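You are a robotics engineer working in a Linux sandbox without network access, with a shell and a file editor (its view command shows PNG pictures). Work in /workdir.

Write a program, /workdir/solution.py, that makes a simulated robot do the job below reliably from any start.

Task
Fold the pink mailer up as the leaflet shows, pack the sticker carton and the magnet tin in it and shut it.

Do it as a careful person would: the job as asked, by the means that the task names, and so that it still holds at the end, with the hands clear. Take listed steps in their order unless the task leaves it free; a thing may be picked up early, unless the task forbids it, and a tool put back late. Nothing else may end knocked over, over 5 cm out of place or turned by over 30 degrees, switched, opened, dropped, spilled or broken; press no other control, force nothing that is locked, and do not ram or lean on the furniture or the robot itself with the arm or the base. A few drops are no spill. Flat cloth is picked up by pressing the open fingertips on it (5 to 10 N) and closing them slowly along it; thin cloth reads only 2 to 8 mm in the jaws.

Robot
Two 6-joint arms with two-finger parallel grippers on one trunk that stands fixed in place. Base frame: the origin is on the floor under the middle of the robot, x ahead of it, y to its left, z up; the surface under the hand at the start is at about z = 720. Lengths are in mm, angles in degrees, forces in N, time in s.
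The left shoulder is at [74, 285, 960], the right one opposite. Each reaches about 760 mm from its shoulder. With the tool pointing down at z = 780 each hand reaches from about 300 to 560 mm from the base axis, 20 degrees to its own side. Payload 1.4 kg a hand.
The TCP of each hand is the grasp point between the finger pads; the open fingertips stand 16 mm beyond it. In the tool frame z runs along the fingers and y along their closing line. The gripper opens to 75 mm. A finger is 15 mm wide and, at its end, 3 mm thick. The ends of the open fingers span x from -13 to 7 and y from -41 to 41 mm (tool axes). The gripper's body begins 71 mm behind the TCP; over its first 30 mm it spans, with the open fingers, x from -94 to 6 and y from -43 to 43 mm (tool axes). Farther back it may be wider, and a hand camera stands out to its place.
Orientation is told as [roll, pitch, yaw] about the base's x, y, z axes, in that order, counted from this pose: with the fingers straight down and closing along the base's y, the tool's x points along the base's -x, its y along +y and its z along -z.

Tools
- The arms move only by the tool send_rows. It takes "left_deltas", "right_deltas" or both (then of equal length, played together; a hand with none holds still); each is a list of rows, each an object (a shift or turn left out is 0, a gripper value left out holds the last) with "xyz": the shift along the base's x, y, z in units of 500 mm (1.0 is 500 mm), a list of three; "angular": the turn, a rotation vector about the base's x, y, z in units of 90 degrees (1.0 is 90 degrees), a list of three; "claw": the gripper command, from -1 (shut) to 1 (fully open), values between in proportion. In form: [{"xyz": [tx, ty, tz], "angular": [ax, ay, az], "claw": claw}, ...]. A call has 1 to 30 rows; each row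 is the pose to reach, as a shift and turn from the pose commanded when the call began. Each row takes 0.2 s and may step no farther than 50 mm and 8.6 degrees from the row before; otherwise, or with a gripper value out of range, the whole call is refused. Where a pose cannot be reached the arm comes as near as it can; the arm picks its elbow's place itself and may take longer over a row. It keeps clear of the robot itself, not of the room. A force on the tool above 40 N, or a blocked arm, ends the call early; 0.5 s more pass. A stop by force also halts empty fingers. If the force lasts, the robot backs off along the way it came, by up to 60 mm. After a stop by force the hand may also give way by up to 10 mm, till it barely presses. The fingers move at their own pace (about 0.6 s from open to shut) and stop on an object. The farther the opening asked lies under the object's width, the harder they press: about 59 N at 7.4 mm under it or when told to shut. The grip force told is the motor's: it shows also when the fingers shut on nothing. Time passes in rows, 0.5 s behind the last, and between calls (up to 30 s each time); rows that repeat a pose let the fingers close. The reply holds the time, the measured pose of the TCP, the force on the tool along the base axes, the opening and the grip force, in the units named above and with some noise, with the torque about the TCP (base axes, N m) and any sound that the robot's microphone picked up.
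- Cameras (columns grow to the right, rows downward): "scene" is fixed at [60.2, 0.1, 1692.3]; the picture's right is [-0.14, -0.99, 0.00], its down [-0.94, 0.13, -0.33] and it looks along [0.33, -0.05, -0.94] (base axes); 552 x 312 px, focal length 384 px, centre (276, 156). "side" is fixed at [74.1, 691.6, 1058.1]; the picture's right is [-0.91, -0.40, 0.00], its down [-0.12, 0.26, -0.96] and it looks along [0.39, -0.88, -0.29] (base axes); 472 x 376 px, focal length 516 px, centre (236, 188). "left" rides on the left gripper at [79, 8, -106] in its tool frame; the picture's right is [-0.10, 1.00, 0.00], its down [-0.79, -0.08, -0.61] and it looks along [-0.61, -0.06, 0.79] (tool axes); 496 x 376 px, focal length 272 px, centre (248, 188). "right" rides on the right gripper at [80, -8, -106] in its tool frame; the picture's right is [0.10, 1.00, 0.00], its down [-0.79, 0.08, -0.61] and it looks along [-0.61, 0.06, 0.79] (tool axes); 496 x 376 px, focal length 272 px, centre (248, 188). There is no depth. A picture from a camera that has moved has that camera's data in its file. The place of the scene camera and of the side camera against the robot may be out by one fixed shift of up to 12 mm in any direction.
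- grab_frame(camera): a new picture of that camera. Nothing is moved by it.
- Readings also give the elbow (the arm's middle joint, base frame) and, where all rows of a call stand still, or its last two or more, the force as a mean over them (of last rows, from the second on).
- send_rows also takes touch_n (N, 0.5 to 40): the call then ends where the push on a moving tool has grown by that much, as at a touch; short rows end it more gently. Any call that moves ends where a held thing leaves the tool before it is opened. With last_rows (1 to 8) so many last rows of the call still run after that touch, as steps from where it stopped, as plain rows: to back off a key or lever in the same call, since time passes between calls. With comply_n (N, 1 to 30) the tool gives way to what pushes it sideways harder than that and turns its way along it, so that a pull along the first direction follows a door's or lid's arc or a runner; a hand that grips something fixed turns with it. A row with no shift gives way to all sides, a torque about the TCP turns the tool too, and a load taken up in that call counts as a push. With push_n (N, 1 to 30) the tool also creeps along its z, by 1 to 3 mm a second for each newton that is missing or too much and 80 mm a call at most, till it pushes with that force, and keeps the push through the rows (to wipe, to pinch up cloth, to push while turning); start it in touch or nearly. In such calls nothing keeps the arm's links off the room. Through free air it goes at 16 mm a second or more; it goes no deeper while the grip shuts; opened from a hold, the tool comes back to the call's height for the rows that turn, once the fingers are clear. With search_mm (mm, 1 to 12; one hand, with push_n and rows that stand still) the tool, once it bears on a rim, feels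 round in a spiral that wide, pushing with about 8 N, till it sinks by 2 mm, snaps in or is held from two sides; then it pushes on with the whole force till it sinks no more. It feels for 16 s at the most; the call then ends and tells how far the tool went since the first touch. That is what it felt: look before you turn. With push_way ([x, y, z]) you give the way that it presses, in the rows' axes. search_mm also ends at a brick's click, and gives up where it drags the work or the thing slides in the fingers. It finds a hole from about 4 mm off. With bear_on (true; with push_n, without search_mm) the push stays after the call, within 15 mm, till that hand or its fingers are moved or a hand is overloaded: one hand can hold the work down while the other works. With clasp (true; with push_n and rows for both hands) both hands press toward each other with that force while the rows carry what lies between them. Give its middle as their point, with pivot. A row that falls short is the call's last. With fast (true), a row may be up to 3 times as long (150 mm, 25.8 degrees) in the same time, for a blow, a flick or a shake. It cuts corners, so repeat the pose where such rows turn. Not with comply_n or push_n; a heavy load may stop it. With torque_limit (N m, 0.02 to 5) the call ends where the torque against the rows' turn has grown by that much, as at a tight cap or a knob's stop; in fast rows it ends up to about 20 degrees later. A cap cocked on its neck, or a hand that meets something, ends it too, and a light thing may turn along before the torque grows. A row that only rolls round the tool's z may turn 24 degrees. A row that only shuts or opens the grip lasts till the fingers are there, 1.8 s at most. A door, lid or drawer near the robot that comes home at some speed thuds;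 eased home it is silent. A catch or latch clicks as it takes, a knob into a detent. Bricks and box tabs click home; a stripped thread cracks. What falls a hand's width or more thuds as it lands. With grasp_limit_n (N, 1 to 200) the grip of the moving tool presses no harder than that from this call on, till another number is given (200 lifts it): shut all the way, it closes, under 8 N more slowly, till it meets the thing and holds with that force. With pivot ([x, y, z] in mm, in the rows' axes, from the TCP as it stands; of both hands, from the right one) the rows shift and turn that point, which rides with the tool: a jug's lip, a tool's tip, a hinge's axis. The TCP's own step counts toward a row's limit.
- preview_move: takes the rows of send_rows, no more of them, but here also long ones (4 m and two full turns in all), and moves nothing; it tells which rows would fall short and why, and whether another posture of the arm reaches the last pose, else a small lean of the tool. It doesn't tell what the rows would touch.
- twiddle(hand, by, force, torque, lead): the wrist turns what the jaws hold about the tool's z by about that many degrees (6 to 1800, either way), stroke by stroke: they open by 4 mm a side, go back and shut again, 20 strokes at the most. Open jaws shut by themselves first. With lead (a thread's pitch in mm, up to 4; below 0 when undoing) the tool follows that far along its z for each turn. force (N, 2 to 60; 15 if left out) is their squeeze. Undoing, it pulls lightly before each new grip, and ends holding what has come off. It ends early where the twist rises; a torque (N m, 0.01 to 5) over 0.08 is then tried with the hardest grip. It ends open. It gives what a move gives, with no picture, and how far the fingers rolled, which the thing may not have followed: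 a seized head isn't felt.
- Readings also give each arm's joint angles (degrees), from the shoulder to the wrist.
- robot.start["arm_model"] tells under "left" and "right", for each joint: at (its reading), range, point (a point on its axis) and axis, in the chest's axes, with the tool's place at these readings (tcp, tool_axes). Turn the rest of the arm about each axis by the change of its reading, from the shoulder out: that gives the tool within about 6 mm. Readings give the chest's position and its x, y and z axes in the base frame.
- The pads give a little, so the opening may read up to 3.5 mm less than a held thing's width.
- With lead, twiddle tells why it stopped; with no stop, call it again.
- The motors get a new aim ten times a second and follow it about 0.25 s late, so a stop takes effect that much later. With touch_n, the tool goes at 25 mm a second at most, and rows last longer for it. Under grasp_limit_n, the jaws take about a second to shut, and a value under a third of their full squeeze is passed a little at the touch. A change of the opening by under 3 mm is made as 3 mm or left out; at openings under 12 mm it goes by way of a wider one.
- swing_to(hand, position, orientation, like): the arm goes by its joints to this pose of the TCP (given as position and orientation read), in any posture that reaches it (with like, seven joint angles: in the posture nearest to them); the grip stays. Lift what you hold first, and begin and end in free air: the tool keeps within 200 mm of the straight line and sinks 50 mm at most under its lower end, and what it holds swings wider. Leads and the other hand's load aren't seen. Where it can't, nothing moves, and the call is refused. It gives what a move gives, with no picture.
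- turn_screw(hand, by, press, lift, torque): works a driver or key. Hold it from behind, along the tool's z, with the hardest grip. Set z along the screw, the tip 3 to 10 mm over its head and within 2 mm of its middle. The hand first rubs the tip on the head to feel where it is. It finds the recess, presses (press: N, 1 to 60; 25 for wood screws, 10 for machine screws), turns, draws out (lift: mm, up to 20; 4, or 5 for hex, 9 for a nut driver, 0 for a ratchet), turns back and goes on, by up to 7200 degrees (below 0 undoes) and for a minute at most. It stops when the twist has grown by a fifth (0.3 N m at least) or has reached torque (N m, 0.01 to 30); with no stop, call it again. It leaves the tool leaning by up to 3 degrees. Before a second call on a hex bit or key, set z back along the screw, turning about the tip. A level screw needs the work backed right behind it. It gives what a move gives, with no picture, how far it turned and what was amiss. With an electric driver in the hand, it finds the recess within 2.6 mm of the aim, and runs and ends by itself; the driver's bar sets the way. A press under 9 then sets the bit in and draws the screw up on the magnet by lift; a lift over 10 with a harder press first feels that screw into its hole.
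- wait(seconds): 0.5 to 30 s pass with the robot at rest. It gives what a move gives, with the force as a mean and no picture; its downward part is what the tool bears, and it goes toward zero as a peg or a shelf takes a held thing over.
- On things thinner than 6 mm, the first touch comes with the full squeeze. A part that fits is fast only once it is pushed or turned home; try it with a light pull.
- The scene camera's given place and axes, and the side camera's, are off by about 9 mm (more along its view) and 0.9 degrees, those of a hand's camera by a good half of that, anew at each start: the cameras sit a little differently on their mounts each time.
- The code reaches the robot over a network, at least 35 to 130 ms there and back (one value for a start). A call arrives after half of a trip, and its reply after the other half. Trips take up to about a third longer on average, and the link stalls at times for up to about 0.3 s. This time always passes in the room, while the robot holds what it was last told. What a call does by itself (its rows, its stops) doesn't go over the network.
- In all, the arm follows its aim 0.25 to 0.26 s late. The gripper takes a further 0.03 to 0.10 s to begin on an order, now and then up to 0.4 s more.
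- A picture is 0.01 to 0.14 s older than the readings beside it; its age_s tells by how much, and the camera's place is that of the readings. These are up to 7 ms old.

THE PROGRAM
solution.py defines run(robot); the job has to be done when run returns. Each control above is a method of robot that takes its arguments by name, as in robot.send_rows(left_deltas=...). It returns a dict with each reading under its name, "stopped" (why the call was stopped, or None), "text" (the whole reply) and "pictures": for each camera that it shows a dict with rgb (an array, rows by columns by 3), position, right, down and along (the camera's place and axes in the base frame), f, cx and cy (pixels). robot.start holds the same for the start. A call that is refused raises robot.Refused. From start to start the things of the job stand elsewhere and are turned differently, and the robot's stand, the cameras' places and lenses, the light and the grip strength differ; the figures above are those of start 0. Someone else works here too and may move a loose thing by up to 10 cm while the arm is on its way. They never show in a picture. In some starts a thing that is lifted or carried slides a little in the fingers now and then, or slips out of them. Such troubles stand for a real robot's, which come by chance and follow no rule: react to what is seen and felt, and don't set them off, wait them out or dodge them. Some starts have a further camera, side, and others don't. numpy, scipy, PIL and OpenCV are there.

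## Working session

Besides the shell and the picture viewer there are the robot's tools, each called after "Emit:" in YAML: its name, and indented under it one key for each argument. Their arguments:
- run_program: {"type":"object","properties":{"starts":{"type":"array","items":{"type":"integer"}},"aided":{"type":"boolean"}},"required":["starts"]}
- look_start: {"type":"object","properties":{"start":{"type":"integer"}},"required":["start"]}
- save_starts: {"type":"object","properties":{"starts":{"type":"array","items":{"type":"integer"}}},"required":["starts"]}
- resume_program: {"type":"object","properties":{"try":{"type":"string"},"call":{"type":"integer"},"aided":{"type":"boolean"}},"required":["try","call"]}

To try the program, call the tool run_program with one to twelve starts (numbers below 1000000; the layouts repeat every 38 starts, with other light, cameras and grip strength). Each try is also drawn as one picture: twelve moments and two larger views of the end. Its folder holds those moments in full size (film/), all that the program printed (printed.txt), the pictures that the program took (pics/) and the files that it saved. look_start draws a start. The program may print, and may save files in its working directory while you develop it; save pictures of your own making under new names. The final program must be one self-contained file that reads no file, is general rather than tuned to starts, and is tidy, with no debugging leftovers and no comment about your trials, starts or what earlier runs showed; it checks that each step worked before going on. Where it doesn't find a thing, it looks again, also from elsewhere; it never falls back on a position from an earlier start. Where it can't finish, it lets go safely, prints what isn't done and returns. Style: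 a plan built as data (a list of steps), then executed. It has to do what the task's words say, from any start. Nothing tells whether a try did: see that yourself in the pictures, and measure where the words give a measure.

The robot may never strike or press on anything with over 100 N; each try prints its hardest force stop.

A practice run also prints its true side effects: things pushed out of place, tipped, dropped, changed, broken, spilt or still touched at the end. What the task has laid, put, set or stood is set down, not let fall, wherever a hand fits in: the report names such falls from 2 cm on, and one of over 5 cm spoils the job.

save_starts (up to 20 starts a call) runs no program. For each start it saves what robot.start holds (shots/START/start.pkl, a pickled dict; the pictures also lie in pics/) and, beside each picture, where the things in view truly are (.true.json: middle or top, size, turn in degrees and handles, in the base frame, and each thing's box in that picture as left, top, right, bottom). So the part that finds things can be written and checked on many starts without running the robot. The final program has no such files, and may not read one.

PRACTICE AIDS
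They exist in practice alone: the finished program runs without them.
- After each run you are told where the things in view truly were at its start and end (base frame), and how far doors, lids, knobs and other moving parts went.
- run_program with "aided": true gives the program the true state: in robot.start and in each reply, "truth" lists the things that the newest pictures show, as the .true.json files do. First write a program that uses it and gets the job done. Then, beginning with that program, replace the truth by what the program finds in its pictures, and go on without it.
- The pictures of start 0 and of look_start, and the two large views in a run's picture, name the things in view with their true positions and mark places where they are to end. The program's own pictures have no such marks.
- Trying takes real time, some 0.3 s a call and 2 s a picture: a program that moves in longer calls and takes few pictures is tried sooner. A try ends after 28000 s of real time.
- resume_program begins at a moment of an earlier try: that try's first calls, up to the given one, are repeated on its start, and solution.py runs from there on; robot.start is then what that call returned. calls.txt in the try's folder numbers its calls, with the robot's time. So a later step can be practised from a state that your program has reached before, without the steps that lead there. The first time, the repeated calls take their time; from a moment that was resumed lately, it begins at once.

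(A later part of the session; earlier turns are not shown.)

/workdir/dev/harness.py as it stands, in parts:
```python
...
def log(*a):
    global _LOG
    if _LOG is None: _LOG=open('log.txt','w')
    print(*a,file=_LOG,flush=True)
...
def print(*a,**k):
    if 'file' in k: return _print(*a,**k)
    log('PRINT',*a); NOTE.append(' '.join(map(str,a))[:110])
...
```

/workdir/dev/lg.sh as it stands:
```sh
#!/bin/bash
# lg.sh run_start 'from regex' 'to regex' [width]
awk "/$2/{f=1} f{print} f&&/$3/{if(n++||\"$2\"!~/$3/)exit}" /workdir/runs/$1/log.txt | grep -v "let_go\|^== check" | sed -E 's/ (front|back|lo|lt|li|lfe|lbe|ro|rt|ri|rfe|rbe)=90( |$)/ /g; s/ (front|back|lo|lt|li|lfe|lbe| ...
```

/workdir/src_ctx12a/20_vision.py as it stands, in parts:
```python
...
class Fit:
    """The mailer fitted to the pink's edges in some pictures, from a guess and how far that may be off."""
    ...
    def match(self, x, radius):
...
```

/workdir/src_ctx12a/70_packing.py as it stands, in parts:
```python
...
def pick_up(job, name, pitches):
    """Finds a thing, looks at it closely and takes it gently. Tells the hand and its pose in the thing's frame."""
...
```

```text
truly, parts that move: pink mailer front wall turns from 90 (shut) to 0 (open) degrees: 0 at the start, 0 to 160.9 on the way, 89.3 at the end; pink mailer left front ear turns from 90 (shut) to 0 (open) degrees: -0 at the start, -77.4 to 172 on the way, 89.5 at the end; pink mailer right front ear turns from 90 (shut) to 0 (open) degrees: -0 at the start, -77.4 to 167.8 on the way, 89.5 at the end; pink mailer left outer wall turns from 90 (shut) to 0 (open) degrees: -0 at the start, -0 to 90.4 on the way, 89.5 at the end; pink mailer left wall top turns from 90 (shut) to 0 (open) degrees: 0 at the start, 0 to 99.3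 on the way, 93.2 at the end; pink mailer left inner wall turns from 90 (shut) to 0 (open) degrees: 0 at the start, 0 to 104.5 on the way, 86.1 at the end; pink mailer right outer wall turns from 90 (shut) to 0 (open) degrees: -0 at the start, -0 to 90.4 on the way, 89.5 at the end; pink mailer right wall top turns from 90 (shut) to 0 (open) degrees: 0 at the start, 0 to 93.9 on the way, 87.6 at the end
end 14 (406,-12,-115) err(0,-1,-0) front=89 back=91 lid=83[91] tuck=85 lo=90 lt=90 li=90 lfe=90 lbe=90 lw=92 ro=90 rt=90 ri=90 rfe=90 rbe=90 rw=101 real 1453s

start 21: the program ran to its end; ended at 1055 s after 738 calls; force stops 0; side effects: none; picture: runs/072_start21/film.png
truly, at the start (base frame, mm): pink mailer middle [448.0, -194.0, 721.0], turned -107.0 degrees; sticker carton middle [498.0, 158.0, 728.0], turned -119.0 degrees; pink mailer inside top [452.0, -195.0, 723.0], turned -107.0 degrees; magnet tin middle [496.0, -414.0, 728.0], turned -85.0 degrees; pink mailer left front ear middle [401.0, -59.0, 721.0], turned to -0.0 degrees (shut 90.0, open 0.0); pink mailer front wall middle [366.0, -168.0, 721.0], turned to 0.0 degrees (shut 90.0, open 0.0); pink mailer left wall top middle [494.0, -45.0, 721.0], turned to 0.0 degrees (shut 90.0, open 0.0); pink mailer left inner wall middle [504.0, -14.0, 721.0], turned to 0.0 degrees (shut 90.0, open 0.0); pink mailer left outer wall middle [485.0, -76.0, 721.0], turned to -0.0 degrees (shut 90.0, open 0.0); pink mailer right inner wall middle [393.0, -374.0, 721.0], turned to 0.0 degrees (shut 90.0, open 0.0); pink mailer right wall top middle [402.0, -343.0, 721.0], turned to 0.0 degrees (shut 90.0, open 0.0); pink mailer right front ear middle [333.0, -278.0, 721.0], turned to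 -0.0 degrees (shut 90.0, open 0.0); pink mailer left back ear middle [563.0, -109.0, 721.0], turned to 0.0 degrees (shut 90.0, open 0.0); pink mailer right outer wall middle [412.0, -311.0, 721.0], turned to -0.0 degrees (shut 90.0, open 0.0); pink mailer back wall middle [530.0, -219.0, 721.0], turned to -0.0 degrees (shut 90.0, open 0.0)
truly, at the end (base frame, mm): pink mailer middle [408.0, -11.0, 721.0], turned -115.0 degrees; sticker carton middle [432.0, 2.0, 731.0], turned 155.0 degrees; pink mailer inside top [411.0, -13.0, 723.0], turned -115.0 degrees; magnet tin middle [400.0, -46.0, 731.0], turned -20.0 degrees; pink mailer right wall top middle [370.0, -93.0, 781.0], turned to 87.8 degrees (shut 90.0, open 0.0); pink mailer right outer wall middle [369.0, -96.0, 751.0], turned to 89.5 degrees (shut 90.0, open 0.0); pink mailer right back ear middle [398.0, -106.0, 749.0], turned to 89.5 degrees (shut 90.0, open 0.0); pink mailer right inner wall middle [372.0, -90.0, 752.0], turned to 91.5 degrees (shut 90.0, open 0.0); pink mailer right lid wing middle [374.0, -85.0, 757.0], turned to 92.4 degrees (shut 90.0, open 0.0); pink mailer right front ear middle [341.0, -80.0, 750.0], turned to 89.5 degrees (shut 90.0, open 0.0); pink mailer left front ear middle [416.0, 84.0, 750.0], turned to 89.5 degrees (shut 90.0, open 0.0); pink mailer left wall top middle [445.0, 71.0, 780.0], turned to 93.4 degrees (shut 90.0, open 0.0); pink mailer left outer wall middle [447.0, 74.0, 751.0], turned to 89.5 degrees (shut 90.0, open 0.0); pink mailer left inner wall middle [444.0, 67.0, 751.0], turned to 85.9 degrees (shut 90.0, open 0.0); pink mailer left lid wing middle [442.0, 62.0, 757.0], turned to 91.9 degrees (shut 90.0, open 0.0); pink mailer lid middle [408.0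, -12.0, 778.0], turned to 91.2 degrees (shut 90.0, open 0.0)
truly, parts that move: pink mailer left front ear turns from 90 (shut) to 0 (open) degrees: -0 at the start, -76.9 to 172 on the way, 89.5 at the end; pink mailer front wall turns from 90 (shut) to 0 (open) degrees: 0 at the start, 0 to 160.8 on the way, 89.2 at the end; pink mailer left wall top turns from 90 (shut) to 0 (open) degrees: 0 at the start, 0 to 99.3 on the way, 93.4 at the end; pink mailer left inner wall turns from 90 (shut) to 0 (open) degrees: 0 at the start, 0 to 107.5 on the way, 85.9 at the end; pink mailer left outer wall turns from 90 (shut) to 0 (open) degrees: -0 at the start, -0 to 90.4 on the way, 89.5 at the end; pink mailer right inner wall turns from 90 (shut) to 0 (open) degrees: 0 at the start, 0 to 111.3 on the way, 91.5 at the end; pink mailer right wall top turns from 90 (shut) to 0 (open) degrees: 0 at the start, 0 to 90.8 on the way, 87.8 at the end; pink mailer right front ear turns from 90 (shut) to 0 (open) degrees: -0 at the start, -76.9 to 168.8 on the way, 89.5 at the end
end 14 (403,-10,-115) err(-5,1,-0) front=89 back=91 lid=83[91] tuck=86 lo=90 lt=90 li=90[86] lfe=90 lbe=90 lw=95 ro=90 rt=90 ri=90 rfe=90 rbe=90 rw=94 real 1471s

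start 22: the program ran to its end; ended at 1151 s after 797 calls; force stops 0; side effects: none; picture: runs/072_start22/film.png
truly, at the start (base frame, mm): pink mailer middle [427.0, -3.0, 721.0], turned -49.0 degrees; sticker carton middle [397.0, 290.0, 728.0], turned -168.0 degrees; pink mailer inside top [430.0, 0.0, 723.0], turned -49.0 degrees; magnet tin middle [482.0, -347.0, 728.0], turned 67.0 degrees; pink mailer left wall top middle [324.0, 114.0, 721.0], turned to 0.0 degrees (shut 90.0, open 0.0); pink mailer left inner wall middle [303.0, 139.0, 721.0], turned to 0.0 degrees (shut 90.0, open 0.0); pink mailer left outer wall middle [346.0, 90.0, 721.0], turned to -0.0 degrees (shut 90.0, open 0.0); pink mailer left front ear middle [288.0, 28.0, 721.0], turned to -0.0 degrees (shut 90.0, open 0.0); pink mailer left back ear middle [415.0, 140.0, 721.0], turned to 0.0 degrees (shut 90.0, open 0.0); pink mailer front wall middle [363.0, -59.0, 721.0], turned to 0.0 degrees (shut 90.0, open 0.0); pink mailer right front ear middle [439.0, -145.0, 721.0], turned to -0.0 degrees (shut 90.0, open 0.0); pink mailer left lid wing middle [487.0, 188.0, 721.0], turned to 0.0 degrees (shut 90.0, open 0.0); pink mailer back wall middle [492.0, 54.0, 721.0], turned to -0.0 degrees (shut 90.0, open 0.0); pink mailer right outer wall middle [508.0, -95.0, 721.0], turned to -0.0 degrees (shut 90.0, open 0.0); pink mailer right wall top middle [530.0, -120.0, 721.0], turned to 0.0 degrees (shut 90.0, open 0.0); pink mailer lid middle [555.0, 110.0, 721.0], turned to -0.0 degrees (shut 90.0, open 0.0)
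truly, at the end (base frame, mm): pink mailer middle [405.0, -17.0, 721.0], turned -114.0 degrees; sticker carton middle [426.0, 0.0, 731.0], turned 156.0 degrees; pink mailer inside top [408.0, -18.0, 723.0], turned -114.0 degrees; magnet tin middle [397.0, -51.0, 731.0], turned 131.0 degrees; pink mailer right wall top middle [368.0, -99.0, 781.0], turned to 88.8 degrees (shut 90.0, open 0.0); pink mailer right outer wall middle [366.0, -102.0, 751.0], turned to 89.5 degrees (shut 90.0, open 0.0); pink mailer right back ear middle [396.0, -111.0, 749.0], turned to 89.5 degrees (shut 90.0, open 0.0); pink mailer right inner wall middle [369.0, -95.0, 752.0], turned to 90.5 degrees (shut 90.0, open 0.0); pink mailer right lid wing middle [372.0, -91.0, 756.0], turned to 90.6 degrees (shut 90.0, open 0.0); pink mailer right front ear middle [339.0, -86.0, 750.0], turned to 89.5 degrees (shut 90.0, open 0.0); pink mailer left front ear middle [413.0, 79.0, 750.0], turned to 89.5 degrees (shut 90.0, open 0.0); pink mailer left wall top middle [442.0, 66.0, 781.0], turned to 90.3 degrees (shut 90.0, open 0.0); pink mailer left outer wall middle [443.0, 69.0, 751.0], turned to 89.5 degrees (shut 90.0, open 0.0); pink mailer left inner wall middle [440.0, 62.0, 751.0], turned to 89.0 degrees (shut 90.0, open 0.0); pink mailer left lid wing middle [439.0, 57.0, 757.0], turned to 92.2 degrees (shut 90.0, open 0.0); pink mailer lid middle [405.0, -17.0, 778.0], turned to 91.3 degrees (shut 90.0, open 0.0)
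truly, parts that move: pink mailer left wall top turns from 90 (shut) to 0 (open) degrees: 0 at the start, 0 to 98.4 on the way, 90.3 at the end; pink mailer left inner wall turns from 90 (shut) to 0 (open) degrees: 0 at the start, 0 to 107.6 on the way, 89 at the end; pink mailer left outer wall turns from 90 (shut) to 0 (open) degrees: -0 at the start, -0 to 90.4 on the way, 89.5 at the end; pink mailer left front ear turns from 90 (shut) to 0 (open) degrees: -0 at the start, -77.4 to 169 on the way, 89.5 at the end; pink mailer left back ear turns from 90 (shut) to 0 (open) degrees: 0 at the start, -78.9 to 158.9 on the way, 89.5 at the end; pink mailer front wall turns from 90 (shut) to 0 (open) degrees: 0 at the start, 0 to 160.9 on the way, 89.3 at the end; pink mailer right front ear turns from 90 (shut) to 0 (open) degrees: -0 at the start, -77.4 to 168.3 on the way, 89.5 at the end; pink mailer left lid wing turns from 90 (shut) to 0 (open) degrees: 0 at the start, -0.4 to 167.1 on the way, 92.2 at the end
12@625 pack the carton: ok x2 Trying to pack the carton: the carton is not firmly in the fingers
end 14 (404,-12,-116) err(-1,5,-2) front=89 back=91 lid=83[91] tuck=87 lo=90 lt=90 li=90 lfe=90 lbe=90 lw=92 ro=90 rt=90 ri=90 rfe=90 rbe=90 rw=89 real 1579s

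start 23: the program ran to its end; ended at 1030 s after 720 calls; force stops 0; side effects: none; picture: runs/072_start23/film.png
truly, at the start (base frame, mm): pink mailer middle [336.0, -145.0, 721.0], turned -94.0 degrees; sticker carton middle [431.0, 171.0, 728.0], turned -19.0 degrees; pink mailer inside top [340.0, -145.0, 723.0], turned -94.0 degrees; magnet tin middle [449.0, -417.0, 728.0], turned 8.0 degrees; pink mailer left front ear middle [260.0, -24.0, 721.0], turned to -0.0 degrees (shut 90.0, open 0.0); pink mailer left wall top middle [348.0, 11.0, 721.0], turned to 0.0 degrees (shut 90.0, open 0.0); pink mailer left outer wall middle [345.0, -22.0, 721.0], turned to -0.0 degrees (shut 90.0, open 0.0); pink mailer left inner wall middle [350.0, 43.0, 721.0], turned to 0.0 degrees (shut 90.0, open 0.0); pink mailer front wall middle [250.0, -138.0, 721.0], turned to -0.0 degrees (shut 90.0, open 0.0); pink mailer right outer wall middle [327.0, -267.0, 721.0], turned to -0.0 degrees (shut 90.0, open 0.0); pink mailer left back ear middle [429.0, -37.0, 721.0], turned to 0.0 degrees (shut 90.0, open 0.0); pink mailer right wall top middle [324.0, -300.0, 721.0], turned to 0.0 degrees (shut 90.0, open 0.0); pink mailer right front ear middle [243.0, -253.0, 721.0], turned to -0.0 degrees (shut 90.0, open 0.0); pink mailer right inner wall middle [322.0, -332.0, 721.0], turned to 0.0 degrees (shut 90.0, open 0.0); pink mailer right back ear middle [412.0, -266.0, 721.0], turned to 0.0 degrees (shut 90.0, open 0.0); pink mailer back wall middle [422.0, -151.0, 721.0], turned to -0.0 degrees (shut 90.0, open 0.0)
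truly, at the end (base frame, mm): pink mailer middle [411.0, -13.0, 721.0], turned -115.0 degrees; sticker carton middle [427.0, 4.0, 731.0], turned -26.0 degrees; pink mailer inside top [414.0, -15.0, 723.0], turned -115.0 degrees; magnet tin middle [396.0, -45.0, 731.0], turned 72.0 degrees; pink mailer right wall top middle [372.0, -94.0, 780.0], turned to 93.5 degrees (shut 90.0, open 0.0); pink mailer right outer wall middle [371.0, -97.0, 751.0], turned to 89.5 degrees (shut 90.0, open 0.0); pink mailer right back ear middle [400.0, -108.0, 749.0], turned to 89.5 degrees (shut 90.0, open 0.0); pink mailer right inner wall middle [374.0, -91.0, 751.0], turned to 85.8 degrees (shut 90.0, open 0.0); pink mailer right lid wing middle [376.0, -87.0, 756.0], turned to 91.0 degrees (shut 90.0, open 0.0); pink mailer right front ear middle [343.0, -81.0, 750.0], turned to 89.5 degrees (shut 90.0, open 0.0); pink mailer left front ear middle [421.0, 82.0, 750.0], turned to 89.5 degrees (shut 90.0, open 0.0); pink mailer left wall top middle [449.0, 69.0, 780.0], turned to 93.0 degrees (shut 90.0, open 0.0); pink mailer left outer wall middle [451.0, 72.0, 751.0], turned to 89.5 degrees (shut 90.0, open 0.0); pink mailer left inner wall middle [448.0, 65.0, 751.0], turned to 86.3 degrees (shut 90.0, open 0.0); pink mailer left lid wing middle [446.0, 60.0, 757.0], turned to 92.3 degrees (shut 90.0, open 0.0); pink mailer lid middle [411.0, -13.0, 778.0], turned to 91.5 degrees (shut 90.0, open 0.0)
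truly, parts that move: pink mailer left front ear turns from 90 (shut) to 0 (open) degrees: -0 at the start, -78.9 to 169.8 on the way, 89.5 at the end; pink mailer left wall top turns from 90 (shut) to 0 (open) degrees: 0 at the start, -0.1 to 99.2 on the way, 93 at the end; pink mailer left outer wall turns from 90 (shut) to 0 (open) degrees: -0 at the start, -0 to 90.4 on the way, 89.5 at the end; pink mailer left inner wall turns from 90 (shut) to 0 (open) degrees: 0 at the start, 0 to 107.7 on the way, 86.3 at the end; pink mailer front wall turns from 90 (shut) to 0 (open) degrees: -0 at the start, -0 to 161.4 on the way, 89.3 at the end; pink mailer right outer wall turns from 90 (shut) to 0 (open) degrees: -0 at the start, -0 to 90.4 on the way, 89.5 at the end; pink mailer left back ear turns from 90 (shut) to 0 (open) degrees: 0 at the start, -78.3 to 161.9 on the way, 89.5 at the end; pink mailer right wall top turns from 90 (shut) to 0 (open) degrees: 0 at the start, 0 to 97.9 on the way, 93.5 at the end
end 14 (410,-10,-116) err(-1,3,-1) front=89 back=90 lid=84[92] tuck=84 lo=90 lt=90 li=90 lfe=90 lbe=90 lw=107[92] ro=90 rt=90 ri=90[86] rfe=90 rbe=90 rw=92 real 1449s
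```

```bash
cd /workdir
dev/lg.sh 072_start2 '#### fold and lock the right side try 1' 'right side try 4' 150 | grep -v withdraw
```

```text
#### fold and lock the right side try 1
316 reach l(-91,24,14.0) w26 F(0,0,-1)
318 hold_ear l(-91,26,12.8) w2.1 g59 F(0,0,-1) | y=0
319 hold_ear l(-90,21,0.0) w2.4 g59 F(-1,0,-19) | back=91 lbe=88
[321] LOOK 0.83 n 361 0s (408,-2,-92) err(1,-2,-1) front=81 lid=-40 tuck=15 lfe=86 lbe=84 rfe=87 rbe=86
323 reach r(228,1,12.7) w0 F(0,0,-2)
325 set_down r(228,0,-1.4) w0 F(0,0,-4)
326 peel r(214,-2,0.5) w0 F(-7,0,0) | yaw=-92
327 peel r(211,-3,16.4) w0 F(-8,0,1) | ri=8 rt=8
328 peel r(203,-4,33.0) w0 F(-7,0,-1) | ri=18 rt=18
329 peel r(197,-4,41.7) w0 F(-6,0,-2) | ri=29
330 peel r(224,-2,46.5) w0 F(0,0,1) | ri=10 rt=4
[333] LOOK 0.79 n 369 1s (407,-2,-92) err(0,-3,0) front=81 lid=-39 tuck=15 lfe=86 lbe=84[88] rt=-2[4] ri=15[10] rfe=87 rbe=86
335 reach r(236,1,12.3) w0 F(-2,0,-1)
337 slip_under r(207,1,1.0) w0 F(-2,0,-1)
338 crease_side r(176,0,55.0) w0 F(-1,0,1) | ri=22 rt=14 ro=21
339 follow r(149,0,82.7) w0 F(-1,0,1) | ri=19 rt=12 ro=45
340 follow r(116,-1,98.2) w0 F(-1,0,0) | ro=66 rbe=88
341 crease_side r(196,-2,33.0) w0 F(-1,0,0) | ri=11 rt=5 ro=29
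[345] LOOK 0.78 n 406 1s (409,-2,-93) err(2,-3,-1) front=81 lid=-39 tuck=14 lfe=86 lbe=84[88] ro=29 rt=1[5] ri=15[11] rfe=87 rbe=86
347 reach r(202,0,18.0) w0 F(-1,1,-1) | rbe=86
349 raise_side r(170,-1,55.9) w0 F(-1,0,0) | ro=32
350 follow r(141,-2,77.8) w0 F(-2,1,0) | ro=54 rbe=88
351 follow r(118,4,80.0) w30 F(-2,0,-1) | ri=14 rt=8 ro=74
352 follow r(101,0,70.2) w55 F(-2,0,-1) | ro=89
353 follow r(91,0,60.0) w68 F(-4,1,-3) | ri=24 rt=18 
354 follow r(80,0,49.4) w68 F(-4,1,-3) | ri=26 rt=43
355 follow r(71,0,45.7) w62 F(-2,0,-2) | rt=60
356 follow r(70,1,42.9) w54 F(-1,1,-3) | ri=34 rt=66
357 follow r(71,1,38.0) w48 F(-1,1,-5) | ri=51
358 follow r(73,2,30.2) w42 F(-1,1,-5) | ri=69
359 follow r(78,3,20.8) w33 F(-2,1,-6) | ri=86
360 roll_inner_wall r(78,2,14.9) w32 F(0,0,-3) | ri=91 rt=64
361 roll_inner_wall r(80,3,13.9) w32 F(1,-1,2)
362 ease l(-91,17,1.4) w2.1 g59 F(0,0,-8) | ro=89 lbe=89
363 grip r(89,0,13.9) w8.4 g42 F(0,0,0) | ri=114 rt=66 
364 seat_tabs r(88,0,13.8) w14 F(1,0,2) | ri=110 rt=64
365 grip r(89,0,14.2) w8.4 g36 F(0,0,2) | ri=116
366 seat_tabs r(91,0,13.7) w8.4 g36 F(0,0,-13)
367 seat_tabs r(91,-2,12.7) w8.4 g36 F(0,0,-21)
368 seat_tabs r(93,-4,8.6) w8.7 g37 F(0,0,-26)
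369 seat_tabs r(93,-4,3.4) w8.7 g37 F(0,-1,-24) | ri=114 rt=66
370 seat_tabs r(89,-4,9.3) w13 F(1,0,4) | rt=61
371 grip r(90,-5,9.7) w8.4 g33 F(1,0,4) | ri=118
372 seat_tabs r(92,-6,8.9) w8.4 g32 F(0,0,-11)
373 seat_tabs r(93,-7,8.4) w8.4 g33 F(0,0,-20)
374 seat_tabs r(93,-9,4.0) w8.7 g33 F(1,0,-25) | rt=62
375 seat_tabs r(88,-4,11.7) w13 F(1,0,2) | ri=116 rt=60
376 grip r(90,-4,11.7) w8.7 g26 F(1,0,2) | ri=119
377 seat_tabs r(91,-5,11.0) w8.7 g25 F(0,0,-12)
378 seat_tabs r(93,-5,10.4) w8.7 g26 F(0,0,-21)
379 seat_tabs r(93,-8,5.0) w8.7 g27 F(0,0,-25) | ri=118 rt=62
381 grip r(90,-4,7.1) w20 F(1,0,0) | ri=114 rt=60
385 grip l(-89,18,2.2) w24 F(0,0,0) | lbe=84
388 go r(130,-48,192.2) w20 F(-1,0,0) | ro=52
[391] LOOK 0.84 n 795 1s (406,-2,-93) err(1,-2,0) front=82 lid=-42 tuck=15 lfe=86 lbe=84 ro=52 rt=45[38] ri=64[71] rfe=88 rbe=88
[396] LOOK 0.84 n 820 3s (406,-2,-93) err(1,-2,0) front=82 lid=-42 tuck=15 lfe=86 lbe=84 ro=52 rt=44[38] ri=64[71] rfe=89 rbe=88
#### fold and lock the right side try 2
399 reach l(-94,21,6.4) w27 F(0,0,-1) | back=88
400 settle l(-93,22,4.4) w27 F(0,0,-1) | back=87
401 hold_ear l(-92,24,5.9) w2.1 g59 F(0,0,0) | y=-3 yaw=-94
402 hold_ear l(-90,21,-0.6) w2.4 g59 F(-1,0,-20) | back=91 lbe=86
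[404] LOOK 0.77 n 288 0s (407,-5,-94) err(1,-2,0) front=82 lid=-41 tuck=16 lfe=85 lbe=84 ro=51 rt=44[37] ri=66[71] rfe=86 rbe=88
406 reach r(101,-2,58.1) w75 F(0,0,-1)
409 follow r(92,-1,57.2) w75 F(-1,0,0) | ro=54
410 follow r(85,-1,60.7) w75 F(-1,0,0) | ro=68
411 follow r(79,-1,62.5) w75 F(-2,1,0) | ro=79
412 follow r(74,0,60.9) w75 F(-3,1,-1) | ro=87
413 follow r(74,1,45.9) w62 F(-2,0,-1) | ri=71 ro=84
414 follow r(71,1,38.2) w54 F(0,0,2) | ri=74 ro=86
415 follow r(73,1,38.1) w48 F(-1,0,0) | ri=81 rt=42
416 follow r(74,1,31.3) w42 F(-1,0,-1) | ri=89 rt=46 ro=88
417 follow r(78,0,22.5) w33 F(-1,0,-3) | ri=99 rt=50
418 roll_inner_wall r(80,-1,13.0) w33 F(0,0,-2) | ri=106
419 roll_inner_wall r(81,0,12.0) w33 F(1,0,2)
420 ease l(-91,20,1.1) w2.1 g60 F(-1,0,-8)
421 grip r(90,-2,11.5) w8.4 g40 F(0,0,1) | ri=123 rt=57 
422 seat_tabs r(89,-1,13.7) w14 F(0,0,1) | ri=119
423 grip r(90,-1,13.5) w8.4 g37 F(0,0,2) | ri=121 rt=58
424 seat_tabs r(92,-2,12.9) w8.4 g36 F(0,0,-13)
425 seat_tabs r(93,-3,12.3) w8.4 g37 F(0,0,-21)
426 seat_tabs r(94,-5,8.3) w8.4 g37 F(0,0,-26) | ri=119 rt=61
427 seat_tabs r(94,-5,2.3) w8.7 g38 F(1,-1,-23) | ri=117 rt=63
428 seat_tabs r(89,-4,10.1) w13 F(1,0,4) | rt=58
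429 grip r(90,-4,10.0) w8.4 g39 F(1,0,4) | ri=120
430 seat_tabs r(91,-6,9.2) w8.4 g39 F(0,0,-11)
431 seat_tabs r(93,-6,9.0) w8.4 g38 F(0,0,-20)
432 seat_tabs r(94,-8,5.0) w8.4 g39 F(0,0,-25) | ri=118 rt=61
433 seat_tabs r(89,-3,10.8) w13 F(1,0,3) | rt=58
434 grip r(91,-4,10.9) w8.4 g31 F(1,0,3) | ri=120
435 seat_tabs r(92,-4,10.0) w8.4 g30 F(0,0,-11)
436 seat_tabs r(92,-6,10.1) w8.4 g31 F(0,0,-20)
437 seat_tabs r(94,-8,4.9) w8.7 g31 F(0,0,-25) | ri=118 rt=61
439 grip r(90,-4,7.0) w20 F(0,-1,0) | ri=115 rt=59
441 go r(385,-87,210.6) w20 F(0,0,0) | lid=-43
443 grip l(-89,20,2.0) w24 F(0,0,0) | lbe=84
446 go r(132,-46,192.7) w20 F(-1,0,0) | ro=52
[449] LOOK 0.84 n 785 1s (405,-6,-95) err(1,-2,0) front=82 lid=-42 tuck=15 lfe=86 lbe=84 ro=52 rt=46[38] ri=63[72] rbe=88
[454] LOOK 0.85 n 799 3s (405,-6,-95) err(1,-2,0) front=82 lid=-42 tuck=14 lfe=86 lbe=84 ro=52 rt=45[38] ri=64[72] rfe=91 rbe=88
#### fold and lock the right side try 3
457 reach l(-92,20,6.6) w27 F(0,0,-1) | back=89
458 settle l(-94,23,5.6) w27 F(0,0,-1) | back=87
459 hold_ear l(-90,26,6.9) w2.1 g59 F(0,0,0) | lw=-2 y=-7 yaw=-96
460 hold_ear l(-90,20,0.1) w2.4 g59 F(-1,0,-20) | back=92 lbe=86
[462] LOOK 0.72 n 297 0s (405,-9,-96) err(1,-2,0) front=92[82] back=91 lid=-42 tuck=16 lfe=82[87] lbe=84 ro=51 rt=45[37] ri=66[72] rfe=93[88] rbe=88
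464 reach r(101,-1,59.2) w75 F(-1,0,-1)
466 follow r(91,-2,57.8) w75 F(-2,0,0) | ro=55
467 follow r(84,-2,60.9) w75 F(-1,1,0) | ro=70
468 follow r(79,-2,62.0) w75 F(-3,1,0) | ro=78
469 follow r(74,1,60.6) w75 F(-3,1,-1) | ro=88 
470 follow r(73,1,45.9) w63 F(-1,0,0) | ro=84
471 follow r(73,1,38.5) w54 F(0,0,1) | ri=77 rt=39 ro=82
472 follow r(74,0,37.7) w48 F(-1,0,-1) | ri=86 rt=38
473 follow r(75,0,32.3) w42 F(-1,0,-3) | ri=110 rt=26 ro=86
474 follow r(78,1,24.6) w32.1 g2 F(-2,1,-6) | ri=115 rt=34 ro=88 front=83
475 roll_inner_wall r(79,1,16.7) w32 F(0,0,-3) | ri=117 rt=36
476 roll_inner_wall r(81,2,16.4) w32 F(1,0,0) | rt=38
477 ease l(-91,22,1.9) w2.1 g59 F(0,0,-8) | ri=111 rt=43
478 grip r(90,1,15.2) w8.4 g40 F(0,-1,1) | ri=123 rt=56 
479 seat_tabs r(89,1,15.6) w14 F(0,-1,2) | ri=118
480 grip r(90,0,15.5) w9.0 g9 F(0,0,2) | ri=121 rt=59
481 seat_tabs r(92,0,14.3) w9.0 g9 F(0,0,-13)
482 seat_tabs r(92,-2,3.1) w9.3 g10 F(1,-1,-16) | ri=118 rt=61
483 seat_tabs r(89,-3,9.4) w13 F(1,0,4) | rt=58
484 grip r(91,-3,9.6) w8.7 g22 F(1,0,4) | ri=120
485 seat_tabs r(92,-4,8.6) w8.7 g22 F(0,0,-10) | rt=59
486 seat_tabs r(93,-4,8.1) w8.7 g22 F(0,0,-19)
487 seat_tabs r(94,-7,1.9) w8.7 g23 F(1,-1,-22) | ri=118 rt=62
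488 seat_tabs r(88,-3,9.9) w13 F(1,0,4) | rt=58
489 grip r(90,-2,10.0) w8.7 g27 F(1,0,4) | ri=120
490 seat_tabs r(91,-3,9.3) w8.7 g26 F(0,0,-11)
491 seat_tabs r(93,-3,8.8) w8.7 g26 F(0,0,-20) | rt=60
492 seat_tabs r(93,-6,3.6) w8.7 g27 F(1,0,-23) | ri=118 rt=62
494 grip r(90,-3,5.7) w20 F(1,0,0) | ri=115 rt=58
496 go r(383,-74,208.8) w20 F(0,0,1) | rbe=88
498 grip l(-90,23,3.3) w24 F(0,0,0) | lbe=84
501 go r(134,-39,191.8) w20 F(-1,0,-1) | ro=52
[504] LOOK 0.72 n 718 1s (404,-9,-97) err(1,-2,0) front=98[83] lid=-42 tuck=15 lfe=86 lbe=84 ro=52 rt=45[37] ri=67[73] rbe=88
[509] LOOK 0.75 n 811 3s (404,-9,-97) err(1,-2,0) front=103[83] lid=-42 tuck=15 lfe=88 lbe=84 ro=52 rt=44[37] ri=66[73] rfe=69[88] rbe=88
#### fold and lock the right side try 4
```

```bash
cd /workdir; dev/lg.sh 072_start15 '#### fold and lock the right side try 1' 'right side try 3' 130 | grep -v "withdraw\|peel"
```

```text
#### fold and lock the right side try 1
392 reach l(-93,22,14.3) w26 F(0,0,-1)
393 settle l(-96,23,10.8) w26 F(0,0,0) | tilt=2
396 hold_ear l(-93,25,10.3) w2.3 g53 F(-1,0,1) | lbe=87 x=399 y=2 yaw=-96
397 hold_ear l(-91,19,1.6) w2.3 g53 F(-1,1,-22) | back=79 tilt=0
[400] LOOK 0.78 n 348 0s (396,1,-95) err(-2,-1,1) front=78[86] back=80 lid=-37 tuck=11 lfe=88 lbe=82[88] rfe=86 rbe=84
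402 reach r(227,-1,10.6) w0 F(0,0,0)
403 set_down r(227,0,-3.5) w0 F(0,0,-3)
[411] LOOK 0.84 n 399 0s (392,3,-96) err(-6,1,0) front=78[86] back=80 lid=-39 tuck=13 lfe=98[88] lbe=82[88] rt=7 ri=10 rfe=86 rbe=
413 reach r(235,1,10.7) w0 F(-1,0,0)
415 slip_under r(204,-1,-1.0) w0 F(0,0,0)
416 crease_side r(174,0,55.6) w0 F(1,-1,2) | ro=24 rt=13 ri=23
417 follow r(150,-1,82.7) w0 F(1,-1,1) | ro=44
418 follow r(117,-4,97.9) w0 F(0,0,0) | ro=63
419 crease_side r(195,-1,34.3) w0 F(0,0,0) | ro=28 rt=6 ri=13
[423] LOOK 0.80 n 409 1s (396,2,-96) err(-2,0,0) front=76[86] back=79 lid=-36 tuck=11 lfe=100[88] lbe=82[88] ro=30 rt=-1[6] ri=18[
425 reach r(201,1,17.3) w0 F(-1,0,-1)
427 raise_side r(170,0,55.7) w0 F(0,0,0) | ro=33
428 follow r(140,-2,78.4) w0 F(0,0,1) | ro=54 rt=8 ri=15
429 follow r(119,1,79.8) w30 F(-2,0,-1) | ro=71 rt=10 ri=18
430 follow r(100,0,70.5) w55 F(-1,0,-1) | ro=85 rbe=88
431 follow r(88,-1,59.5) w68 F(-1,0,-2) | rt=15 ri=25
432 follow r(80,-1,52.3) w68 F(-2,0,-3) | rt=25 ri=32
433 follow r(76,-2,42.8) w62 F(-1,0,-3) | rt=50 rbe=93 ri=35
434 follow r(72,-2,39.6) w55 F(0,0,-3) | rt=64 rbe=95 ri=37
435 follow r(70,-1,37.4) w48 F(0,1,-4) | rt=69 ri=44
436 follow r(73,0,28.9) w41 F(0,1,-3) | rt=64 ri=71
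437 follow r(78,2,23.5) w32.0 g2 F(-1,1,-6) | rt=60 rbe=93 ri=88
438 roll_inner_wall r(77,0,17.4) w32 F(0,0,-4) | rt=59 ri=94
439 roll_inner_wall r(79,2,17.8) w32 F(1,0,-1) | ro=89
440 ease l(-89,25,4.1) w2.3 g53 F(0,0,-9) | ri=96
441 grip r(89,1,16.5) w8.2 g40 F(0,0,-1) | ri=122
442 seat_tabs r(88,1,17.4) w12.5 g10 F(0,0,0) | rt=50 ri=123
443 grip r(88,1,17.3) w12.5 g10 F(0,0,1)
444 seat_tabs r(90,0,15.6) w10.6 g11 F(0,0,-14) | rt=54
445 seat_tabs r(91,-2,0.1) w10.2 g10 F(1,-1,-15) | back=80 rt=56
446 seat_tabs r(88,-1,7.5) w14 F(1,-1,5) | rt=54 ri=121
447 grip r(90,-2,7.7) w8.6 g30 F(1,-1,5) | rt=57 x=397
448 seat_tabs r(91,-3,6.5) w8.6 g30 F(0,0,-9)
449 seat_tabs r(92,-3,5.7) w8.6 g29 F(0,-1,-18)
450 seat_tabs r(88,-3,10.0) w12.5 g3 F(1,0,4) | rt=54
451 grip r(90,-3,10.0) w8.9 g17 F(0,0,4) | rt=58
452 seat_tabs r(91,-4,8.9) w8.9 g17 F(0,0,-11)
453 seat_tabs r(91,-5,7.8) w8.9 g17 F(0,0,-19)
454 seat_tabs r(93,-8,-1.5) w8.9 g16 F(1,-1,-21)
456 grip r(90,-5,1.5) w20 F(0,0,-1) | rt=55 ri=119
458 go r(390,-66,209.7) w20 F(0,0,0) | rbe=84 ri=72
460 grip l(-86,25,5.7) w24 F(0,0,-1) | lbe=82
463 go r(121,-34,190.4) w20 F(0,0,0) | ro=52 rt=34
[466] LOOK 0.77 n 755 1s (396,0,-96) err(0,0,0) front=79[86] back=80 lid=-37 tuck=10 lbe=81 ro=52 rt=45[34] ri=63[72] rfe=94[87] r
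[471] LOOK 0.82 n 820 3s (399,-1,-96) err(3,-1,0) front=85 back=81 lid=-37 tuck=12 lfe=88 lbe=81 ro=52 rt=44[34] ri=62[72] rfe=92[
#### fold and lock the right side try 2
474 reach l(-94,21,10.9) w24 F(0,1,-1)
475 settle l(-95,23,8.1) w24 F(0,1,-1) | back=78
476 hold_ear l(-91,28,11.5) w2.3 g53 F(-1,0,-1) | lbe=83 yaw=-98
477 hold_ear l(-91,22,1.6) w2.6 g53 F(-1,1,-22) | back=84
[480] LOOK 0.79 n 319 0s (397,-2,-97) err(0,-1,1) front=86 back=85 lid=-40 tuck=14 lfe=88 lbe=81 ro=51 rt=37 ri=69 rfe=86 rbe=85
482 reach r(100,-2,59.4) w75 F(0,0,0)
484 follow r(92,-2,58.9) w75 F(0,0,0) | ro=57
485 follow r(85,-2,60.3) w75 F(-1,0,0) | ro=66
486 follow r(78,-2,62.8) w75 F(-2,1,0) | ro=78 rbe=87
487 follow r(73,2,62.7) w75 F(-3,1,-1) | ro=86
488 follow r(72,2,46.8) w62 F(-1,0,0)
489 follow r(71,2,41.1) w54 F(0,0,1)
490 follow r(71,1,37.6) w48 F(-1,0,-1) | ro=84 rt=38 ri=82
491 follow r(72,1,30.2) w43 F(-1,0,-2) | ro=87 rt=43 rbe=89 ri=93
492 follow r(75,1,19.8) w34 F(-1,0,-2) | rt=49 ri=101
493 roll_inner_wall r(78,-1,14.2) w30 F(0,0,-2) | ro=88 ri=107
494 roll_inner_wall r(80,1,14.1) w30 F(1,0,1)
495 ease l(-91,24,4.1) w2.3 g53 F(0,0,-8)
496 grip r(88,0,13.6) w8.2 g48 F(0,0,1) | rt=58 ri=121
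497 seat_tabs r(87,0,15.4) w14 F(0,0,1) | rt=56 ri=118
498 grip r(88,0,15.2) w8.2 g33 F(0,0,1) | rt=59 ri=121
499 seat_tabs r(90,0,14.2) w8.2 g33 F(0,0,-13)
500 seat_tabs r(90,-2,13.6) w8.2 g33 F(0,0,-22)
501 seat_tabs r(91,-4,7.2) w8.6 g34 F(0,0,-25) | rt=61 ri=118
502 seat_tabs r(92,-4,-1.5) w8.9 g34 F(1,-1,-20) | rt=63 ri=117
503 seat_tabs r(87,-2,11.1) w13 F(1,0,3) | rt=58
504 grip r(89,-2,11.4) w8.6 g24 F(1,0,3) | rt=60 ri=120
505 seat_tabs r(90,-3,10.5) w8.6 g22 F(0,0,-11)
506 seat_tabs r(91,-3,9.9) w8.6 g22 F(0,0,-20)
507 seat_tabs r(91,-6,0.1) w8.9 g24 F(1,-1,-21) | rt=62 ri=117
508 seat_tabs r(87,-2,12.1) w13 F(1,0,3) | rt=57
509 grip r(89,-2,11.9) w8.6 g21 F(1,0,3) | rt=59 ri=121
510 seat_tabs r(89,-4,10.8) w8.6 g21 F(0,0,-12)
511 seat_tabs r(90,-4,10.5) w8.6 g21 F(0,0,-20) | rt=60 ri=119
512 seat_tabs r(91,-6,-1.4) w8.9 g22 F(1,-1,-21) | rt=63 ri=117
514 grip r(89,-4,1.5) w20 F(0,0,-1) | rt=59
516 go r(392,-56,206.9) w20 F(-1,0,2) | rbe=84 ri=72 lid=-39
518 grip l(-90,25,5.5) w24 F(0,0,0) | lbe=82
521 go r(124,-28,190.3) w20 F(-1,0,-1) | ro=52 rt=34
[524] LOOK 0.81 n 777 1s (398,-2,-97) err(2,0,1) front=85 back=84 lid=-40 tuck=13 lfe=88 lbe=81 ro=52 rt=45[34] ri=61[72] rfe=91 r
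[529] LOOK 0.83 n 786 3s (398,-3,-97) err(2,-1,1) front=85 back=84 lid=-39 tuck=12 lfe=88 lbe=81 ro=52 rt=46[34] ri=60[72] rfe=94[
#### fold and lock the right side try 3
```

```bash
cd /workdir; cat > dev/sides.py <<'EOF'
import re,glob,sys
for f in sorted(sum((glob.glob('/workdir/runs/%s*/log.txt'%a) for a in sys.argv[1:]),[])):
    S={}; cur=None; out=[]
    for l in open(f):
        m=re.match(r'#### fold and lock the (\w+) side try (\d+)',l)
        if m: cur=dict(s=m[1][0],t=m[2],n=0,click=None,pre=(S.get('front'),S.get('back'))); out.append(cur) if int(m[2])<2 else None
        elif l.startswith('####'): cur=None
        if '|' in l:
            for k,v in re.findall(r'(\w+)=(-?\d+)',l.split('|')[1]): S[k]=int(v)
        if cur is None: continue
        if ' raise_side ' in l: cur['fb']=(S.get('front'),S.get('back'))
        if ' roll_inner_wall ' in l: cur['top']=S.get(cur['s']+'t'); cur['fb2']=(S.get('front'),S.get('back'))
        if ' seat_tabs ' in l and cur['click'] is None: cur['n']+=1
        if 'click' in l and cur['click'] is None: cur['click']=cur['n']
    print(f.split('/')[3][1:],' || '.join('%s pre%s fb%s>%s top %s click@%s'%(c['s'],c['pre'],c.get('fb'),c.get('fb2'),c.get('top'),c['click']) for c in out).replace(', ',','))
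EOF
python3 dev/sides.py 068 072
```

```text
68_start0 r pre(94,74) fbNone>None top None click@None
68_start11 r pre(85,74) fb(86,84)>(86,84) top 89 click@2 || l pre(88,87) fb(88,87)>(88,87) top 98 click@1
68_start12 r pre(80,70) fb(80,90)>(81,90) top 75 click@14 || l pre(88,90) fb(88,90)>(88,90) top 99 click@1
68_start18 r pre(84,67) fb(84,87)>(86,87) top 97 click@4 || l pre(88,87) fb(88,87)>(88,87) top 99 click@3
68_start19 r pre(84,72) fb(84,90)>(85,90) top 96 click@1 || l pre(88,90) fb(88,90)>(88,90) top 99 click@3
68_start20 r pre(82,73) fb(82,88)>(84,88) top 91 click@2 || l pre(87,88) fb(87,88)>(88,88) top 99 click@1
68_start27 r pre(80,70) fb(80,85)>(83,85) top 84 click@3 || l pre(88,87) fb(88,87)>(88,87) top 99 click@2
68_start28 r pre(86,76) fb(86,89)>(86,89) top 99 click@2 || l pre(88,89) fb(88,89)>(88,89) top 99 click@3
68_start31 r pre(76,68) fbNone>None top None click@None
68_start36 r pre(84,76) fbNone>None top None click@None
68_start6 r pre(85,74) fb(85,85)>(85,85) top 94 click@1 || l pre(88,87) fb(88,87)>(88,87) top 99 click@1
68_start8 r pre(86,75) fb(86,85)>(86,85) top 94 click@2 || l pre(88,89) fb(88,89)>(88,89) top 99 click@2
72_start13 r pre(82,76) fb(82,89)>(84,89) top 91 click@2 || l pre(87,89) fb(87,89)>(87,89) top 99 click@2
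72_start15 r pre(86,74) fb(86,79)>(86,79) top 59 click@None
72_start16 r pre(87,76) fb(87,85)>(87,85) top 95 click@1 || l pre(87,87) fb(88,87)>(88,87) top 99 click@3
72_start17 r pre(82,73) fb(82,90)>(84,90) top 93 click@3 || l pre(88,90) fb(88,90)>(88,90) top 99 click@1
72_start2 r pre(82,75) fb(82,91)>(82,91) top 64 click@None
72_start21 r pre(81,70) fb(81,90)>(84,90) top 90 click@8 || l pre(88,91) fb(88,90)>(88,90) top 99 click@1
72_start22 r pre(84,74) fb(84,90)>(85,90) top 98 click@2 || l pre(88,90) fb(88,90)>(88,90) top 98 click@1
72_start23 r pre(86,74) fb(86,89)>(86,91) top 97 click@2 || l pre(88,91) fb(88,91)>(88,91) top 99 click@1
72_start3 r pre(86,74) fb(86,88)>(86,88) top 99 click@1 || l pre(87,88) fb(87,88)>(87,88) top 98 click@1
72_start4 r pre(85,76) fb(85,87)>(85,87) top 98 click@3 || l pre(88,87) fb(88,87)>(88,87) top 98 click@3
72_start7 r pre(85,76) fb(85,88)>(85,88) top 98 click@2 || l pre(87,88) fb(87,88)>(87,88) top 98 click@2
72_start9 r pre(86,76) fb(86,89)>(86,89) top 98 click@2 || l pre(88,89) fb(88,89)>(88,89) top 99 click@2
```

```bash
cd /workdir; for s in 3 13 16 17; do grep -B2 -A3 "passed its limit" runs/072_start$s/log.txt | cut -c1-150; echo; done; grep -h "spot .* eye z 8[0-6]" runs/072_*/log.txt | awk '{print $2,$9,$11}' | sort | tr '\n' ';'; for s in 9 22; do grep -B7 "PRINT Trying" runs/072_start$s/log.txt | cut -c1-110; done
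```

```text
  436 roll_inner_wall l(-79,4,16.7) w31 F(-1,-0,-0) | 
  437 ease r(31,-17,0.7) w0 F(-0,0,-10) | 
   [438] stopped: stopped in row 1 (right hand): the force on the tool passed its limit at 40 N (the readings are from after the stop); the commanded 
  440 grip l(-83,3,17.4) w8.7 g35 F(0,0,-0) | li=106 lt=74 x=408 y=-4
  441 seat_tabs l(-89,-0,14.6) w14 F(-0,-0,1) | li=100 lt=80 y=-1
   [442] ['heard: click, click']

  504 roll_inner_wall l(-78,0,14.3) w31 F(-1,0,1) | li=57
  505 ease r(32,-14,1.1) w0 F(-0,-0,-9) | 
   [506] stopped: stopped in row 1 (right hand): the force on the tool passed its limit at 40 N (the readings are from after the stop); the commanded 
  508 grip l(-85,-1,15.4) w8.6 g39 F(0,0,-0) | li=107 lt=73 back=88 y=-5
  509 seat_tabs l(-89,-1,14.6) w14 F(-0,-0,1) | li=101 lt=78 y=-3
  510 grip l(-89,-1,15.2) w9.0 g19 F(-0,0,1) | 

  427 roll_inner_wall l(-80,2,16.7) w32 F(-1,0,-1) | 
  428 ease r(28,-17,0.2) w0 F(-1,-0,-10) | 
   [429] stopped: stopped in row 1 (right hand): the force on the tool passed its limit at 40 N (the readings are from after the stop); the commanded 
  431 grip l(-87,1,16.9) w8.7 g39 F(0,0,-0) | lt=72 li=108 y=-4
  432 seat_tabs l(-89,-1,15.6) w14 F(-0,0,-0) | lt=78 li=102
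  433 grip l(-90,-1,15.4) w9.0 g22 F(-0,0,1) | lt=79 y=-2

  433 roll_inner_wall l(-79,3,16.8) w32 F(-1,0,-1) | 
  434 ease r(32,-13,2.7) w0 F(0,-0,-9) | 
   [435] stopped: stopped in row 1 (right hand): the force on the tool passed its limit at 40 N (the readings are from after the stop); the commanded 
  437 grip l(-82,2,18.2) w8.6 g36 F(0,0,-0) | lt=76 li=104 x=408 y=-9
  438 seat_tabs l(-88,-1,15.2) w14 F(-0,0,1) | lt=80 li=99 y=-5
   [439] ['heard: click, click']

carton 0.08 78;carton 0.46 5;carton 0.55 1;carton 0.56 2;carton 0.56 2;carton 0.57 4;carton 0.59 2;carton 0.59 3;carton 0.60 1;carton 0.61 2;carton 0.61 3;carton 0.62 2;carton 0.62 2;carton 0.63 2;carton 0.66 1;carton 0.67 1;carton 0.68 1;carton 0.68 1;carton 0.70 0;carton 0.71 1;carton 0.74 1;tin 0.54 3;tin 0.59 1;tin 0.63 3;tin 0.65 0;tin 0.66 1;tin 0.67 2;tin 0.68 1;tin 0.68 3;tin 0.69 3;tin 0.70 1;tin 0.70 1;tin 0.70 2;tin 0.72 0;tin 0.72 1;tin 0.72 2;tin 0.73 1;tin 0.74 1;tin 0.74 2;tin 0.76 1;   spot tin eye z 854 reach 120 match 0.54 off 3
  60 pick_up r(215,137,1.7) w75 F(0,0,-2) | 
  63 pick_up r(215,136,3.5) w52.2 g7 F(-0,0,0) | Ty=-269
  64 carry r(217,137,14.4) w52.2 g7 F(0,-0,2) | Tz=739
   [65] stopped: stopped in row 5 (right hand): the held thing left the tool; the commanded pose is now the me
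  68 send l(-303,-274,209.5) w58 F(-0,-0,0) | Tx=429 Ty=-307 Tz=728
  68 carry r(294,192,19.9) w0 F(-0,-0,0) | 
PRINT Trying to put the tin out of the way: the tin is not firmly in the fingers
   spot carton eye z 1771 reach 600 match 0.64 off 384
   spot carton eye z 901 reach 120 match 0.71 off 2
  639 pick_up l(-380,-73,33.0) w75 F(-0,1,-3) | Cx=504 Cy=343
  640 settle l(-380,-73,28.0) w75 F(-0,1,-3) | Cx=509 Cy=340
   spot carton eye z 840 reach 120 match 0.08 off 78
  644 pick_up l(-378,-68,3.7) w75 F(-0,1,-2) | 
  647 pick_up l(-378,-71,3.8) w0 F(0,0,-0) | 
PRINT Trying to pack the carton: the carton is not firmly in the fingers
```

```bash
cd /workdir; ls; wc -l src/*; cat dev/build.sh
```

```text
dev
pics
runs
shots
solution.py
src
src_ctx10a
src_ctx11a
src_ctx12a
src_ctx8a
src_ctx9a
src_old
start0
v
  147 src/10_geometry.py
  330 src/20_vision.py
   68 src/25_things.py
  269 src/30_arms.py
  111 src/40_calibrate.py
  139 src/50_job.py
  124 src/60_hand.py
  108 src/62_moving.py
  261 src/64_box.py
  129 src/66_lid.py
  140 src/70_packing.py
   92 src/80_plan.py
 1918 total
#!/bin/bash
# build.sh : final build ; build.sh dev 'python lines' [file]: dev build
cd /workdir
if [ -n "$1" ]; then (cat src/*.py dev/harness.py; echo "$2"; [ -n "$3" ] && cat $3) > solution.py; else cat src/*.py > solution.py; fi
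python3 -c "import ast;ast.parse(open('solution.py').read())"
```

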